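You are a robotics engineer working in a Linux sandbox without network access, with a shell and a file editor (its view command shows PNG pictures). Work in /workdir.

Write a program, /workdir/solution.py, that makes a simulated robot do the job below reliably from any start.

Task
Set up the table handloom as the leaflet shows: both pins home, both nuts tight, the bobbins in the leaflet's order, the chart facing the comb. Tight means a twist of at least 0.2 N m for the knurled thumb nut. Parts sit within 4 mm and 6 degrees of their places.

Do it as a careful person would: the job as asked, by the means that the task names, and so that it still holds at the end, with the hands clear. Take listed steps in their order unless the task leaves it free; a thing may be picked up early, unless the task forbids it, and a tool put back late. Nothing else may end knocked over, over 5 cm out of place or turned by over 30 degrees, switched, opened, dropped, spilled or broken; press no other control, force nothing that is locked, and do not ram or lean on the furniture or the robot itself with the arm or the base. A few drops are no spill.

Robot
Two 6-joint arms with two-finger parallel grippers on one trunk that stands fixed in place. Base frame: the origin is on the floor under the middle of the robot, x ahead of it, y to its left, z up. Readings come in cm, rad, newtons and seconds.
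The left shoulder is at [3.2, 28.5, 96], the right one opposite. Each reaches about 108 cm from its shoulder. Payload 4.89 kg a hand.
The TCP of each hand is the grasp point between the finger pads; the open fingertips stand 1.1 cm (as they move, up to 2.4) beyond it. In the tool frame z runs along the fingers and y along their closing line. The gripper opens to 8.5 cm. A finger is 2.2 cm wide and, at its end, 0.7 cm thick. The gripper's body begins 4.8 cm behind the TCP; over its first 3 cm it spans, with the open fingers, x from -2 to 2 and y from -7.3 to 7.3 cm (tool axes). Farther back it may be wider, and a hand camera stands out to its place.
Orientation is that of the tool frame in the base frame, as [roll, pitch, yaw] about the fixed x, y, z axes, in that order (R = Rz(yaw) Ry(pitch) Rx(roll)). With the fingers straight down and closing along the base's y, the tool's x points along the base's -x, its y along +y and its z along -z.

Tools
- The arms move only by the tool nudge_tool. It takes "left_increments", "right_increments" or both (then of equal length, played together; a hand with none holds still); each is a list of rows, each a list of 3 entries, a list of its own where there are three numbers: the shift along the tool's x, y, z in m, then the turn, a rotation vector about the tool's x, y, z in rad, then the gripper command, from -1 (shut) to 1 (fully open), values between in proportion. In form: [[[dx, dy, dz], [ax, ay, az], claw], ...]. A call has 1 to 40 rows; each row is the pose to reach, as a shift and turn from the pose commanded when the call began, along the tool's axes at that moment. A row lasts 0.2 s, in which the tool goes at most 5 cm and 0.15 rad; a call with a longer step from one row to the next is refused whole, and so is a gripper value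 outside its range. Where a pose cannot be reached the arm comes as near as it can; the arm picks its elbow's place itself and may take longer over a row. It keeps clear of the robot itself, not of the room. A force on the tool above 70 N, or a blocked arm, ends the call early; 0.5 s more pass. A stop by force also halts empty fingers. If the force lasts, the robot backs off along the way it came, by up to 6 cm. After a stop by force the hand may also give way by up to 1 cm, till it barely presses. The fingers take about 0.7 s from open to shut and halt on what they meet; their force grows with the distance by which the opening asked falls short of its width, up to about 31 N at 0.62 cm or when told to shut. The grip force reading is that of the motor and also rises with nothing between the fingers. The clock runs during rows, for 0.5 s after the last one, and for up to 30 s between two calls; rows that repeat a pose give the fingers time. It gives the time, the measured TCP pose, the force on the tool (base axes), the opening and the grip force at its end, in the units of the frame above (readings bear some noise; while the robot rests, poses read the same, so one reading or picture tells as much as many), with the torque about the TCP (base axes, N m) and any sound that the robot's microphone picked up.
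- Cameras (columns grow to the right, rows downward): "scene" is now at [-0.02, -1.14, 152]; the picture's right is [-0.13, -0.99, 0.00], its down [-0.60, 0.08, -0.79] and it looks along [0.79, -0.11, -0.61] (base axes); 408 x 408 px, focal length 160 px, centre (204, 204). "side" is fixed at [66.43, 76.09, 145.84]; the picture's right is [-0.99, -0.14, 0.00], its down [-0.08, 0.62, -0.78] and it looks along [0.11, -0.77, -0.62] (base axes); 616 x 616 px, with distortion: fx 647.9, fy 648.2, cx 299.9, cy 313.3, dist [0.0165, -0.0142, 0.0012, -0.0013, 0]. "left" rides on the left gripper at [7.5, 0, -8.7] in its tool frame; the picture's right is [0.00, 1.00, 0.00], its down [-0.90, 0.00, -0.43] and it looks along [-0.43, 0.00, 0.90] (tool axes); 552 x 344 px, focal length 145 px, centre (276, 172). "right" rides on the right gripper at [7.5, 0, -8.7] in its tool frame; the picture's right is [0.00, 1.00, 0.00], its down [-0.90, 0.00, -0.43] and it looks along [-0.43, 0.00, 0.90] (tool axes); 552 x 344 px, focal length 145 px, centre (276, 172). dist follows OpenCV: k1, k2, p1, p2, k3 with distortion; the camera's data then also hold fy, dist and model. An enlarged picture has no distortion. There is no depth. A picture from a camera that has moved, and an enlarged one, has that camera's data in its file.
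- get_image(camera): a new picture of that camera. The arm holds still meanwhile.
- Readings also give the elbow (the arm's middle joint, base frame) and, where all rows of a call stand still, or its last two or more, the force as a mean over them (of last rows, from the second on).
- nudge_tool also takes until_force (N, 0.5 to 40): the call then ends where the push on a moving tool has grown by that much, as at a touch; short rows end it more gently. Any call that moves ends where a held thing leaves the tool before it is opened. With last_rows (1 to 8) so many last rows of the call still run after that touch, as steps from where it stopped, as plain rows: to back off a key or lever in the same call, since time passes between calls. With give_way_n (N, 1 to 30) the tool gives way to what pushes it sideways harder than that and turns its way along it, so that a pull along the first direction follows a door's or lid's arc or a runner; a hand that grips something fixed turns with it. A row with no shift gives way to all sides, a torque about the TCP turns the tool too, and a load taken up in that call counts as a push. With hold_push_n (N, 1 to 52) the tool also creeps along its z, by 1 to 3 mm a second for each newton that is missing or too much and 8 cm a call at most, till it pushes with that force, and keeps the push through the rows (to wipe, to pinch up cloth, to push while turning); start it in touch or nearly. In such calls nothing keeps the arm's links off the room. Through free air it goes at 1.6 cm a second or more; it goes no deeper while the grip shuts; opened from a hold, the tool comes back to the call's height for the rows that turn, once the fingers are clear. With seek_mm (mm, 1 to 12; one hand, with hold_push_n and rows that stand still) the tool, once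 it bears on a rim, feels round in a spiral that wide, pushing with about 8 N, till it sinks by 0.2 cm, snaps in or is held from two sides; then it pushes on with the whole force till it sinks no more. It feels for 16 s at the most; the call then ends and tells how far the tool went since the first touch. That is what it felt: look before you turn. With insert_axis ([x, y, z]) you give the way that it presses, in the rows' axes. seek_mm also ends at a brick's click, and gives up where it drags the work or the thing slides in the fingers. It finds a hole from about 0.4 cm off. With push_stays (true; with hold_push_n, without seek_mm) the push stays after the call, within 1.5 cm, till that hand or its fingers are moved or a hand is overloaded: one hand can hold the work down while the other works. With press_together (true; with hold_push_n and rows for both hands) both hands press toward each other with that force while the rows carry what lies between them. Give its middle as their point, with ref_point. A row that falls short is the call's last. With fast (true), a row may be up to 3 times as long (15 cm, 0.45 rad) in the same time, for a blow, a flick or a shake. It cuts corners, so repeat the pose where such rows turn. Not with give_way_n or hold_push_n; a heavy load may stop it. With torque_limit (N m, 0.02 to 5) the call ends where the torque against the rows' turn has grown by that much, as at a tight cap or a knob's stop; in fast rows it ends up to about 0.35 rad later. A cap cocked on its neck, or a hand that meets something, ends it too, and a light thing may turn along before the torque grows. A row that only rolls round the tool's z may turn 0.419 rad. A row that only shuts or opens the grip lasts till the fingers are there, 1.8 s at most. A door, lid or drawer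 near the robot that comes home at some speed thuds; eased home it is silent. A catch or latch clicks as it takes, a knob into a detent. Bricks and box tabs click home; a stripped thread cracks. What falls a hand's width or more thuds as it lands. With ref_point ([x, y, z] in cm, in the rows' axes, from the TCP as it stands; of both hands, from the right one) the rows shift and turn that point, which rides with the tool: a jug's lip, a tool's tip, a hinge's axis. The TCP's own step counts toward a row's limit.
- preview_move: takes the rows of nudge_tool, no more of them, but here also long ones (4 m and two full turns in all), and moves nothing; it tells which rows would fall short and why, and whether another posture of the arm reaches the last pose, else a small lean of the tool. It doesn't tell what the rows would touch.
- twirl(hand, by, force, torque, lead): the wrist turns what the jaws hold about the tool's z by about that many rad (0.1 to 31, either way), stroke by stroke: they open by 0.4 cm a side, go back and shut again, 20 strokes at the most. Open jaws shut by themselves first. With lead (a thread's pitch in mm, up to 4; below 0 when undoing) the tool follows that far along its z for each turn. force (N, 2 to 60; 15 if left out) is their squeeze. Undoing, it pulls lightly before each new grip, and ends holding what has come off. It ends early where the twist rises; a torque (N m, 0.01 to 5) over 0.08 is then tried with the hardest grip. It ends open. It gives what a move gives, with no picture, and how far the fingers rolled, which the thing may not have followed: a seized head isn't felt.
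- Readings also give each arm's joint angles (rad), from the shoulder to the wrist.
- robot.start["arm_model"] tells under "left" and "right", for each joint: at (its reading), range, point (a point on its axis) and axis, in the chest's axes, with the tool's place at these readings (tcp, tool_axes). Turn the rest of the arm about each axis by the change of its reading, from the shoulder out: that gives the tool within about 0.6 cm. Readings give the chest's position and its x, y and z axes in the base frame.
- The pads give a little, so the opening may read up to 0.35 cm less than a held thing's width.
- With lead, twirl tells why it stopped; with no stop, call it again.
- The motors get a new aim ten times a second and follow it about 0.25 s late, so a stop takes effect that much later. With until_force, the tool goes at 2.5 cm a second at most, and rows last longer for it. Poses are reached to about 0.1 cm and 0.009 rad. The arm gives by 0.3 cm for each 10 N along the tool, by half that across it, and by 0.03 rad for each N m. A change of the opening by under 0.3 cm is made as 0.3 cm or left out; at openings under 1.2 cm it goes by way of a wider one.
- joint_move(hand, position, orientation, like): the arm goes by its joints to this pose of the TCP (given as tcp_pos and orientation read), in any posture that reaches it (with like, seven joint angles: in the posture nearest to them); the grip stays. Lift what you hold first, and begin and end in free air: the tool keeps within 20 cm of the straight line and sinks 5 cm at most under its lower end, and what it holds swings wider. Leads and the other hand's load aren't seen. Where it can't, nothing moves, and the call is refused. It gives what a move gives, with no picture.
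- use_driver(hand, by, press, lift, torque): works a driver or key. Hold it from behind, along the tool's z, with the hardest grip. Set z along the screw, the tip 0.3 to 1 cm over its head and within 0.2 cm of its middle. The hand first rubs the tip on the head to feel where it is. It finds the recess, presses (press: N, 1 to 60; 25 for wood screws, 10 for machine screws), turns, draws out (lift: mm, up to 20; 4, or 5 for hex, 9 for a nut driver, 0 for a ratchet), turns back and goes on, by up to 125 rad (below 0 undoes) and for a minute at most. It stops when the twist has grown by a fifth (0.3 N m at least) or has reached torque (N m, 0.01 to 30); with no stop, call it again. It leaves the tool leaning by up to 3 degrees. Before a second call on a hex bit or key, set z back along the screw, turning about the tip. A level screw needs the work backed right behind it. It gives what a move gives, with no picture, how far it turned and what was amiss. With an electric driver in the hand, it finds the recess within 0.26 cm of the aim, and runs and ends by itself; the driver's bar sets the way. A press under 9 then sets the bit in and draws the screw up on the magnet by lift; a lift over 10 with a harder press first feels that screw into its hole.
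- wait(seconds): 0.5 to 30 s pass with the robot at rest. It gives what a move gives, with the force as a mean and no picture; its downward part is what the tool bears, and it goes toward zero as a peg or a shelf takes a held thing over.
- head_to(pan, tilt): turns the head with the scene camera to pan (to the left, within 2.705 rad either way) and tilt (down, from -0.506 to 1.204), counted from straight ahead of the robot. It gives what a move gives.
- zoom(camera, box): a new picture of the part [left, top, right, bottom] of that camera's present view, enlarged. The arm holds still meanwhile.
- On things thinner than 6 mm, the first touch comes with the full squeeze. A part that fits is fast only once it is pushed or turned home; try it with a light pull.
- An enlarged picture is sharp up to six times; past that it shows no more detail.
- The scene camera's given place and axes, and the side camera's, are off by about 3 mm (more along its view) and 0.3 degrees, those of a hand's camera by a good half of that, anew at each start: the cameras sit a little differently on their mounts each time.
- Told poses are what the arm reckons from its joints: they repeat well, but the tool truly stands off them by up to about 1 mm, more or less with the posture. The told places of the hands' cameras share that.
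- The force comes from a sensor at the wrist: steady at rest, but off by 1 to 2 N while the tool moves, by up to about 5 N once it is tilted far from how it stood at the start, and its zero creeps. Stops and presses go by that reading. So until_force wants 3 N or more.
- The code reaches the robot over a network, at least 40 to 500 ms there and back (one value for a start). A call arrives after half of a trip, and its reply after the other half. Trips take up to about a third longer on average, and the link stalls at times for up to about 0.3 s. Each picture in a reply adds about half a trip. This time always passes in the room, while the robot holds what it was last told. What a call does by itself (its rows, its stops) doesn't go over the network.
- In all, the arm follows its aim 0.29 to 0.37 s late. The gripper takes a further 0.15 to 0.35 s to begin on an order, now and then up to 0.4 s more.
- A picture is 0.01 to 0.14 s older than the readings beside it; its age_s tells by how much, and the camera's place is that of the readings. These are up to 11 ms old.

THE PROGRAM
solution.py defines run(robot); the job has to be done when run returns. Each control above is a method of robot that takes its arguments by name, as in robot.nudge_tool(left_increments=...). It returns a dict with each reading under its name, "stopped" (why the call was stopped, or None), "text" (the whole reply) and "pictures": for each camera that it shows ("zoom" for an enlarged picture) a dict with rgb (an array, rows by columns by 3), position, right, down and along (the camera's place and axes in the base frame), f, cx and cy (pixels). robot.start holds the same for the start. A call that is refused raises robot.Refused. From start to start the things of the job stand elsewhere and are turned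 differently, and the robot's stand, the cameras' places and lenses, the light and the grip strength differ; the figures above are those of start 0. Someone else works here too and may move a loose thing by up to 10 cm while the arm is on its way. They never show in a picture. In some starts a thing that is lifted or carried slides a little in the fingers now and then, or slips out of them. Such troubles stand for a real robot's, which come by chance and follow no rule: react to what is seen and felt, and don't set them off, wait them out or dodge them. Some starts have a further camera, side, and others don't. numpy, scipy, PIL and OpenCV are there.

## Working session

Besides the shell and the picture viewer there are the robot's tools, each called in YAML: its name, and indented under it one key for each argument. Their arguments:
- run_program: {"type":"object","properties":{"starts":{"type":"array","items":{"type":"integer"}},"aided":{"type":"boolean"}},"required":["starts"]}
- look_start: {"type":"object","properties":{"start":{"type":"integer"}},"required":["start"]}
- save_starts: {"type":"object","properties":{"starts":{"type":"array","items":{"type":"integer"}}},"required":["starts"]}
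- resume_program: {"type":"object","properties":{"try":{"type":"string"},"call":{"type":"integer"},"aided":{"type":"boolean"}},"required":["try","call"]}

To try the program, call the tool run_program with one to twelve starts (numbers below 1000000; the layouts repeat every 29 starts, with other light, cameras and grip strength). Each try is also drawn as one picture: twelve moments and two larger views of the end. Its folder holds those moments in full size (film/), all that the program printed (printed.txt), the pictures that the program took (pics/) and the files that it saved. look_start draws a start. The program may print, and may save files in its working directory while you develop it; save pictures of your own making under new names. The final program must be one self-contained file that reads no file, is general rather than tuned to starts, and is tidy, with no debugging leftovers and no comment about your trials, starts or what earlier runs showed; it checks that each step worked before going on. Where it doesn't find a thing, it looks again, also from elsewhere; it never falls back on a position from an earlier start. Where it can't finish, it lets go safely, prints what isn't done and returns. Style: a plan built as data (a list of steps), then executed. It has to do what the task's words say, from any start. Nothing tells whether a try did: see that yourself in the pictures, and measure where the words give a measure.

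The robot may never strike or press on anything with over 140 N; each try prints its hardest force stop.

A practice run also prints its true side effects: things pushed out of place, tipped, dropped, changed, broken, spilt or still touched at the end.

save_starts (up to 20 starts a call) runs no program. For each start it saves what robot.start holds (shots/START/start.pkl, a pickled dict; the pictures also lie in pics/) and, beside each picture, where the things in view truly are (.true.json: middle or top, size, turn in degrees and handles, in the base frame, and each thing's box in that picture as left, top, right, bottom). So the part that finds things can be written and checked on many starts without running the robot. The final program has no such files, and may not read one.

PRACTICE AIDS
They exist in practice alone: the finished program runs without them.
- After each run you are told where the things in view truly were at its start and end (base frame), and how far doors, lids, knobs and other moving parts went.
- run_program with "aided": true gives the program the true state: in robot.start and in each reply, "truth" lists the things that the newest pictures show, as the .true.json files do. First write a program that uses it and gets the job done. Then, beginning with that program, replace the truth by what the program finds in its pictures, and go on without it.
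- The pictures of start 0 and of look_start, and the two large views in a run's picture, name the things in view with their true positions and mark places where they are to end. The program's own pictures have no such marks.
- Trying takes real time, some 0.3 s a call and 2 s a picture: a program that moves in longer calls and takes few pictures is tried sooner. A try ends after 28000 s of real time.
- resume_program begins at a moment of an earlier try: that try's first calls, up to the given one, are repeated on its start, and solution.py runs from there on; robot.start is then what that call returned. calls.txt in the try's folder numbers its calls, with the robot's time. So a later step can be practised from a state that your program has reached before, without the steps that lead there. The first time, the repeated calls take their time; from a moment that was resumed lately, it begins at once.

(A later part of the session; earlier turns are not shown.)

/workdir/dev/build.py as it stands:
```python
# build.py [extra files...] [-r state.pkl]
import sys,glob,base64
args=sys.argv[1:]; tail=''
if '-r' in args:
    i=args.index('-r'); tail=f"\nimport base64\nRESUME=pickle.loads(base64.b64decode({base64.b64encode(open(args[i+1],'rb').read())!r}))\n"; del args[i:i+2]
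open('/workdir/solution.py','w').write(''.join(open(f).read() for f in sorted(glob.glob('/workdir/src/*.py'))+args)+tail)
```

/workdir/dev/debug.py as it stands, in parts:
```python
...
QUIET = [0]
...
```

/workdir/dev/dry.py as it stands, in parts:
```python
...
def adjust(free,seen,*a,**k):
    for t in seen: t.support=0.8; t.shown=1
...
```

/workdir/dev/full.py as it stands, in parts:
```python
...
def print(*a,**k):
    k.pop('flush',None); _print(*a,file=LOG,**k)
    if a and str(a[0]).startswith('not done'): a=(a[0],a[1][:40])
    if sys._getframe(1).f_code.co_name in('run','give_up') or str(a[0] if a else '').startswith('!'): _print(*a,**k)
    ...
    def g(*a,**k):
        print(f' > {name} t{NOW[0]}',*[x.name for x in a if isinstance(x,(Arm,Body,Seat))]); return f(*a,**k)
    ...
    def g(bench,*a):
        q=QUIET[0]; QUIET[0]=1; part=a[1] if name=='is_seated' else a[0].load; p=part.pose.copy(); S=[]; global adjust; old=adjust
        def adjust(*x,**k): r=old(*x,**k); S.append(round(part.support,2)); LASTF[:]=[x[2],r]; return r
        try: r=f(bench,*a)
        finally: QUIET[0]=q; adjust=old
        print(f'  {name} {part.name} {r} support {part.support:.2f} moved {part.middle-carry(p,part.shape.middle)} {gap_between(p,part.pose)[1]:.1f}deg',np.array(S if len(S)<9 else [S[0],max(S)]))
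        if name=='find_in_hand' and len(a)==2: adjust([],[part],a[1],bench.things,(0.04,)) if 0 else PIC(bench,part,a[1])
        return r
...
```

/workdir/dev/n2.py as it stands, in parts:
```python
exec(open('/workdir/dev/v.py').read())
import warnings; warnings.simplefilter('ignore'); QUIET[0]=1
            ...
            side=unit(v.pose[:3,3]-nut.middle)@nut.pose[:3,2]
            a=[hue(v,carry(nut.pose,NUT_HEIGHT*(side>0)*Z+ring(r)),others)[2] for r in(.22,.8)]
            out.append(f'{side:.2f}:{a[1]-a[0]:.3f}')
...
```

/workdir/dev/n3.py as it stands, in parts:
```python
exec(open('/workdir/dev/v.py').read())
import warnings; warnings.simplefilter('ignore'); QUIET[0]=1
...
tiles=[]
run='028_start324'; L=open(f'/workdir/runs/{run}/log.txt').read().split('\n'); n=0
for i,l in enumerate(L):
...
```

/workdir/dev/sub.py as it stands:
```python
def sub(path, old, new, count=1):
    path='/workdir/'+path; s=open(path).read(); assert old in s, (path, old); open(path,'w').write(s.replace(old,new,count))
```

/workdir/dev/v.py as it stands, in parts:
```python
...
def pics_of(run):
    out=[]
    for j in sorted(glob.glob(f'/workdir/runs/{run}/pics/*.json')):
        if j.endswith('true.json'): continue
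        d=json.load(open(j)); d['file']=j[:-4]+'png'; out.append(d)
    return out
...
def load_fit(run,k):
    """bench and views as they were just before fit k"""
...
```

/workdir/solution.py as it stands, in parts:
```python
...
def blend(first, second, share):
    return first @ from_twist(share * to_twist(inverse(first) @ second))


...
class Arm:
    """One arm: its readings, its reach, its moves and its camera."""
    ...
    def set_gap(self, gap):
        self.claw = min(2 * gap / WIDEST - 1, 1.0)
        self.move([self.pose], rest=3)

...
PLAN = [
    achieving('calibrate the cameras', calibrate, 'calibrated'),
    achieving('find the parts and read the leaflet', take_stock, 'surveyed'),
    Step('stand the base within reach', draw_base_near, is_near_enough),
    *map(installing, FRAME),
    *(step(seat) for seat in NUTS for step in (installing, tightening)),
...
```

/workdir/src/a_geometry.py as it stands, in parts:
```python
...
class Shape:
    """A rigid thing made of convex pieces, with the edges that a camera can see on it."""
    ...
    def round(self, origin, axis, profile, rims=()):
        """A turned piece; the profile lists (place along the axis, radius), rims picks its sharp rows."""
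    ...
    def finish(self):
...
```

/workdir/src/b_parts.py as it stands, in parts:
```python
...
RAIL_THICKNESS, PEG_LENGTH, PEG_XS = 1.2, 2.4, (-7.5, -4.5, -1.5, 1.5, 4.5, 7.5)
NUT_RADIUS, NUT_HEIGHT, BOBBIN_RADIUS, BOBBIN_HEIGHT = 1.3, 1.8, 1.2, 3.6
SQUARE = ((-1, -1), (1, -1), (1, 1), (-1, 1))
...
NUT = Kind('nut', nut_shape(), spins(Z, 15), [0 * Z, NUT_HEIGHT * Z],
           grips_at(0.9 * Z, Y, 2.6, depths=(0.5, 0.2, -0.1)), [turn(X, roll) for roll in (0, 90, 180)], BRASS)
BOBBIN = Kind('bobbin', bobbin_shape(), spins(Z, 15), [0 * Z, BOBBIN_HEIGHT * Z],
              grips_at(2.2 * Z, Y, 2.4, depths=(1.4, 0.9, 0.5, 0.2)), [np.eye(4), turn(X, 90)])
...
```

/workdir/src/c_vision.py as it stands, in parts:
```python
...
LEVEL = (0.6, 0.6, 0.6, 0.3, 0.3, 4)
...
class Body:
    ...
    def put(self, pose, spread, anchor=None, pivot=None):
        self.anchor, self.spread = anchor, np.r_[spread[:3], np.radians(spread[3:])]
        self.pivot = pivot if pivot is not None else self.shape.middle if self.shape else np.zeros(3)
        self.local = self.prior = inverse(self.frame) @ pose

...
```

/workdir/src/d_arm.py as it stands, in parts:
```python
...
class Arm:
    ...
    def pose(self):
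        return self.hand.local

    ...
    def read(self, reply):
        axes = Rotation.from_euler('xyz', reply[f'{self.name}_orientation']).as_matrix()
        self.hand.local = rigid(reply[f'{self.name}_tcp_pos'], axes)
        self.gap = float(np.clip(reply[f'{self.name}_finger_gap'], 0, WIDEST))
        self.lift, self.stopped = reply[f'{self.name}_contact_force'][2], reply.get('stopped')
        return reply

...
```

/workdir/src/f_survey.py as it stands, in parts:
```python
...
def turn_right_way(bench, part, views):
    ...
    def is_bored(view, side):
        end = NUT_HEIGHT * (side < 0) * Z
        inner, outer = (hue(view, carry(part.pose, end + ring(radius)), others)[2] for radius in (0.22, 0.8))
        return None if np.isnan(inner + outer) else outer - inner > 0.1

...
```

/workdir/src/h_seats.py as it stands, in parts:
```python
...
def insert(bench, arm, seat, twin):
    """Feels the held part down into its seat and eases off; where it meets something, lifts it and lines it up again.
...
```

View /workdir/v/a.jpg

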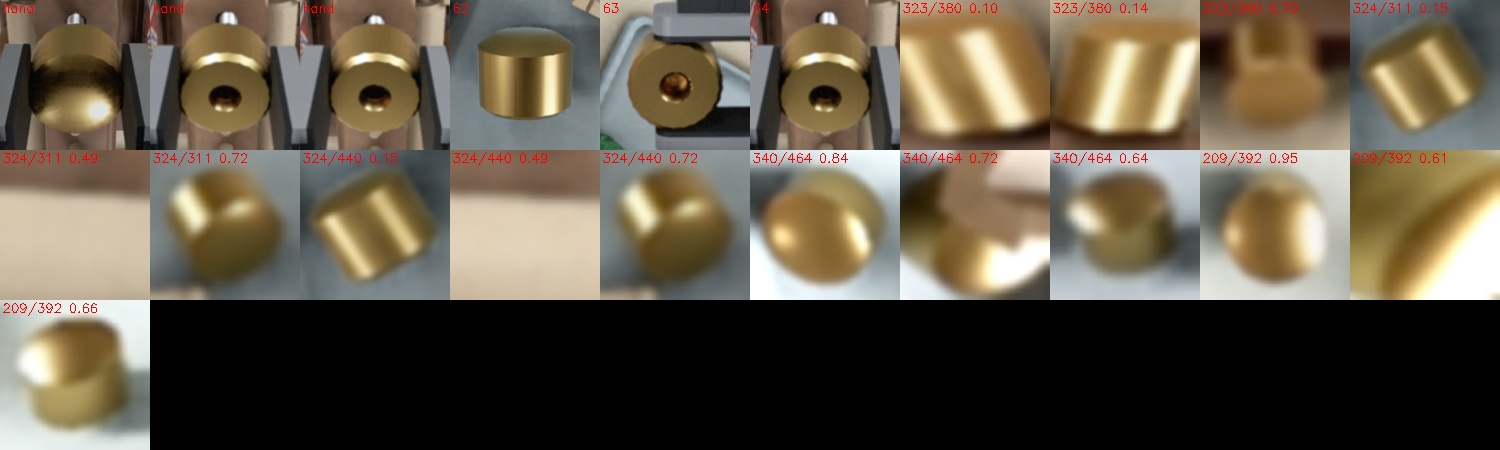

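```bash
cd /workdir && sed -i 's/for r in(.22,.8)\]/for r in(.28,.52)]/' dev/n2.py && python3 dev/n2.py 031 028 | tr '\n' ' ' | sed 's/0.9[56]://g; s/ | /,/g' | cut -c1-900; python3 - <<'EOF'
import sys; sys.path.insert(0,'/workdir/dev')
from sub import sub
sub('src/f_survey.py',"for radius in (0.22, 0.8))","for radius in (0.28, 0.52))")
EOF
dev/L 031_start409 "== put the right nut" 26 170 | grep -v "> find_in\|> line_up"
```

```text
317 0.026,0.044,0.053 318 0.016,0.044,0.058 319 0.036,0.86:0.037,0.019 320 0.001,0.86:-0.022,0.057 321 0.026,0.038,0.052 322 0.006,0.041,0.040 323 0.023,0.042,0.055 324 0.007,0.036,-0.29:-0.000,0.196 325 0.020,0.040,0.051 326 0.036,0.030 340 0.86:0.012,0.86:-0.014,0.86:-0.004 342 0.85:0.042,0.85:-0.024 400 0.85:-0.022,0.021,0.85:-0.015,0.024 401 0.005,0.064,-0.48:-0.005,0.056 402 -0.008,0.042,-0.49:-0.000,0.038,0.021 403 0.038,0.041 404 0.041,0.017,0.033 405 0.038,0.062,-0.88:-0.010,0.060,-0.87:-0.023,0.068,-0.88:0.010 406 -0.017,0.026,-0.018 407 -0.021,0.85:0.013,0.037 408 0.011,0.049,0.054 409 0.031,0.009,0.006,0.007 410 -0.015,0.044,-0.48:0.001,0.059,-0.48:-0.025,0.034,0.040 411 0.039,0.041,0.037 
== put the right nut in place call 337 t789.9 cpu79
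 > close_in t789.9 left
  fit51 nut 0.60/2.8 d[-0.06 -0.03  0.07][-0. -0. -0.]
  t801.0 left -> [81.83 29.02 77.72][ 180.    0. -180.] err[ 0.02 -0.01 -0.03] F[0.3, 0.1, 0.4] gap4.04 
  weight nut 1.0
 > lay_down t805.1 left
 > set_down t805.1 left
  t813.4 left -> [64.02  0.01 76.88][-180.    -0.3 -150. ] err[0.03 0.01 0.23] F[0.2, -0.2, 0.3] gap2.68 stopped in row 9 (left hand): the force on the tool changed by as
 > close_in t822.4 right
  fit52 nut 0.72/2.8 d[-0.02 -0.08  0.37][-0. -0.  0.]
  t833.1 right -> [63.98 -0.08 77.43][-180.    0. -150.] err[ 0.01  0.03 -0.04] F[0.0, 0.6, 1.4] gap4.0 
  weight nut 1.0
put the right nut in place: the fingers missed the nut
== find the parts and read the leaflet call 357 t839.5 cpu82
! lost nut 0.05/8.2 at [64.42  0.08 75.8 ]
== put the right nut in place call 375 t847.3 cpu85
 > close_in t855.8 right
  fit53 nut 0.73/2.8 d[-0.12 -0.05  0.4 ][-0.1 -0.1 -0. ]
  t866.8 right -> [63.35  5.95 77.43][-180.    0.  180.] err[-0.01  0.04  0.04] F[1.0, 0.3, 1.4] gap4.0 
  weight nut 0.4
  fit54 base 0.63/6.5 d[-0.01  0.14  0.01][ 0.1  0.1 -0.1]; nut 0.75/7.3 d[ 0.08  0.11 -0.28][ 0.1 -0.1 -0. ]; upright 0.73/6.4 d[-0.02  0.12 -0.01][ 0.1 -0.2  0.1]
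  find_in_hand nut None support 0.75 moved [-0. -0.  0.] 0.1deg [0.75 0.75 0.7 ]
  t879.9 right -> [ 72.94 -13.92 100.4 ][ 179.7   -0.6 -102.2] err[ 0.06 -0.04  0.65] F[-0.1, 1.6, 0.9] gap2.68 stopped in row 8 (right hand): the force on the tool chang
  t886.4 twirl 0.99 [ 72.98 -13.91 101.04][-179.9   -0.6 -159.6] gap4.08 
```

```bash
cd /workdir && python3 - <<'EOF'
import sys; sys.path.insert(0,'/workdir/dev')
from sub import sub
sub('src/f_survey.py',"outer - inner > 0.1","outer - inner > 0.12")
EOF
cat > dev/n4.py <<'EOF'
exec(open('/workdir/dev/v.py').read())
import warnings; warnings.simplefilter('ignore'); QUIET[0]=1
res={}
for run in sorted(os.listdir('/workdir/runs')):
    if run[:3]!='031': continue
    L=open(f'/workdir/runs/{run}/log.txt').read().split('\n'); n=Counter()
    for i,l in enumerate(L):
        for name,kind,H,rs in(('nut',NUT,1.8,(1.3,1.33,1.36)),('bobbin',BOBBIN,3.6,(1.17,1.2,1.23))):
            if l.startswith(' > close_in') and L[i+1].startswith('  fit') and f' {name} ' in L[i+1] and n[name]<2:
                n[name]+=1; b,views,free,seen=load_fit(run,int(L[i+1].split()[0][3:])); p=free[0]; pose=p.pose
                for r in rs:
                    p.shape=Shape(0.15).round(0*Z,Z,[(0,r),(H,r)],[0,1]).finish(); p.put(pose,LEVEL); adjust([p],[p],views,b.things); res.setdefault((name,r),[]).append((p.pose[2,3]-74.6,p.support))
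for k,v in res.items(): print(k,np.median(v,0),np.std(v,0))
EOF
python3 dev/n4.py
```

```text
('nut', 1.3) [0.32 0.74] [0.13 0.03]
('nut', 1.33) [0.02 0.81] [0.13 0.02]
('nut', 1.36) [-0.3   0.84] [0.13 0.02]
('bobbin', 1.17) [0.1  0.76] [0.12 0.07]
('bobbin', 1.2) [-0.16  0.73] [0.09 0.07]
('bobbin', 1.23) [-0.39  0.73] [0.1  0.06]
```

```bash
cd /workdir && sed -i 's/NUT_RADIUS, NUT_HEIGHT, BOBBIN_RADIUS, BOBBIN_HEIGHT = 1.3, /NUT_RADIUS, NUT_HEIGHT, BOBBIN_RADIUS, BOBBIN_HEIGHT = 1.33, /' src/b_parts.py && grep -h -B3 "slipped out" runs/02[128]*/log.txt | grep -v "^--" | cut -c1-110 | grep -v "weight\|pic" | head -40; grep -h -A2 "slipped out" runs/02[128]*/log.txt | grep "lost" | cut -c1-80
```

```text
 > close_in t115.5 left
  fit11 upright 0.66/2.0 d[-0.22 -0.29 -0.06][ 0.1 -0.2 -0.6]
  t127.9 left -> [90.28 36.2  94.25][179.6  29.9 176.3] err[0.02 0.02 0.09] F[-0.3, -0.1, -0.3] gap2.99 
put the right upright in place: the upright slipped out of the fingers
 > close_in t371.3 right
  fit45 head rail 0.69/2.8 d[-0.04 -0.03  0.06][ 1.  -0.1  0. ]
  t384.3 right -> [ 68.88 -29.55  77.7 ][179.3   1.1 171.8] err[ 0.03 -0.05 -0.  ] F[0.8, -0.6, -0.2] gap3.92 
put the head rail in place: the head rail slipped out of the fingers
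 > close_in t901.0 left
  fit61 nut 0.62/2.8 d[ 0.01 -0.12  0.01][-0.1  0.  -0. ]
  t916.1 left -> [82.59 25.53 77.72][-180.    0.  180.] err[ 0.06  0.02 -0.05] F[1.0, -0.1, -0.7] gap4.04 
put the right nut in place: the nut slipped out of the fingers
  fit24 base 0.60/5.8 d[0.04 0.13 0.08][-0.  -0.1  0.1]; chart 0.54/6.1 d[ 0.1   0.03 -0.  ][0.1 0.2 0.4]
 > find_in_hand t202.5 left
  find_in_hand 0.59 support 0.49 moved [-0.    0.01 -1.47] 0.3deg
put the chart in place: the chart slipped out of the fingers
  fit38 beam 0.71/1.8 d[ 0.08  0.1  -0.04][ 4.4 -0.4  0.1]
  t364.5 right -> [ 74.51 -34.07  77.86][-180.     0.3 -180. ] err[-0.02  0.   -0.06] F[0.0, 0.3, -0.2] gap3.6
 > line_up t368.0 right upper beam
put the upper beam in place: the beam slipped out of the fingers
 > close_in t406.6 right
  fit39 beam 0.71/2.0 d[ 0.08  0.02 -0.02][-4.4  0.1  0.2]
  t419.6 right -> [ 79.36 -44.97  77.81][180.   -0.  175.6] err[ 0.05  0.06 -0.07] F[0.8, -0.4, 0.2] gap3.65 
put the upper beam in place: the beam slipped out of the fingers
  t852.7 right -> [69.91  0.05 77.36][180.   0. 180.] err[-0.05 -0.01 -0.06] F[0.0, 0.1, -0.3] gap4.0 
 > line_up t856.8 right right nut
put the right nut in place: the nut slipped out of the fingers
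  t493.7 left -> [86.19 11.87 77.72][180.   0. 105.] err[-0.01  0.02  0.  ] F[-0.8, -0.8, 0.8] gap3.99 
 > line_up t497.9 left left nut
put the left nut in place: the nut slipped out of the fingers
  fit61 nut 0.73/2.8 d[-0.   -0.09  0.09][-0.1  0.  -0. ]
  t829.0 left -> [87.91  8.1  77.9 ][-180.    15.1  120. ] err[-0.06  0.   -0.02] F[-1.3, -0.5, 0.3] gap4.04 
put the back rod in place: the nut slipped out of the fingers
 > line_up t328.9 left comb
  SOUND heard: thud
put the comb in place: the comb slipped out of the fingers
! lost upright 0.66/2.0 at [90.99 36.19 88.71]
! lost head rail 0.69/2.8 at [ 71.83 -30.01  80.38]
! lost nut 0.62/2.8 at [82.53 25.54 78.52]
! lost chart 0.49/5.8 at [85.02  8.42 82.24]
! lost beam 0.71/1.8 at [ 74.81 -34.03  87.97]
! lost beam 0.71/2.0 at [ 79.33 -44.92  79.81]
! lost nut 0.70/2.8 at [70.58  0.43 87.25]
! lost nut 0.66/2.8 at [86.19 11.85 90.49]
! lost nut 0.73/2.8 at [88.2   7.5  78.57]
! lost comb 0.64/5.9 at [ 74.47 -12.3   86.8 ]
```

```bash
cd /workdir && cat > dev/drop.py <<'EOF'

# ==== DEV ONLY: forced drops
DROPS={}; CUR=[None]
def _plan_drops(robot):
    rng=np.random.default_rng(int(abs(sum(robot.start['pictures']['scene']['position']))*1e4)+SALT)
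    groups=[['left upright','right upright'],['left pin','right pin'],['comb'],['chart'],['lower beam','upper beam'],['front rod','back rod'],['head rail'],['left nut','right nut'],[f'bobbin {k}' for k in range(1,7)]]
    groups=[g for g in groups if not ONLY or any(o in g[0] for o in ONLY)]
    for i in rng.permutation(len(groups))[:COUNT]:
        DROPS[f'put the {rng.choice(groups[i])} in place']=[int(rng.choice([1,2,2,2])),float(rng.choice([rng.uniform(.05,.3),rng.uniform(.05,1)]))]
    print('! drops',{k[8:-9]:(v[0],round(v[1],2)) for k,v in DROPS.items()})
_mv=Arm.move
def _dmove(self,waypoints,*a,**k):
    d=DROPS.get(CUR[0])
    if d and self.load is not None and self.load.goal is not None and not k.get('until_force'):
        d[0]-=1
        if d[0]==0:
            del DROPS[CUR[0]]; W=[self.pose]+list(waypoints); t=d[1]*(len(W)-1); i=int(t)
            _mv(self,W[1:i+1]+[blend(W[i],W[i+1],t-i)],*a,**k); print('! drop',self.load.name,self.load.middle)
            load,self.load=self.load,None; self.set_gap(self.gap+1.2); self.load=load; self.set_gap(0)
    return _mv(self,waypoints,*a,**k)
Arm.move=_dmove
def _cur(step):
    def act(bench): CUR[0]=step.name; step.act(bench)
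    return step._replace(act=act)
_P1=PLAN[1]; PLAN=[s if s is _P1 else _cur(s) for s in PLAN]
_run3=run
def run(robot): _plan_drops(robot); _run3(robot)
SALT,COUNT,ONLY=0,3,()
EOF
python3 dev/build.py dev/debug.py dev/full.py dev/drop.py && python3 -c "import ast;ast.parse(open('solution.py').read())"
```

```text
(no output)
```

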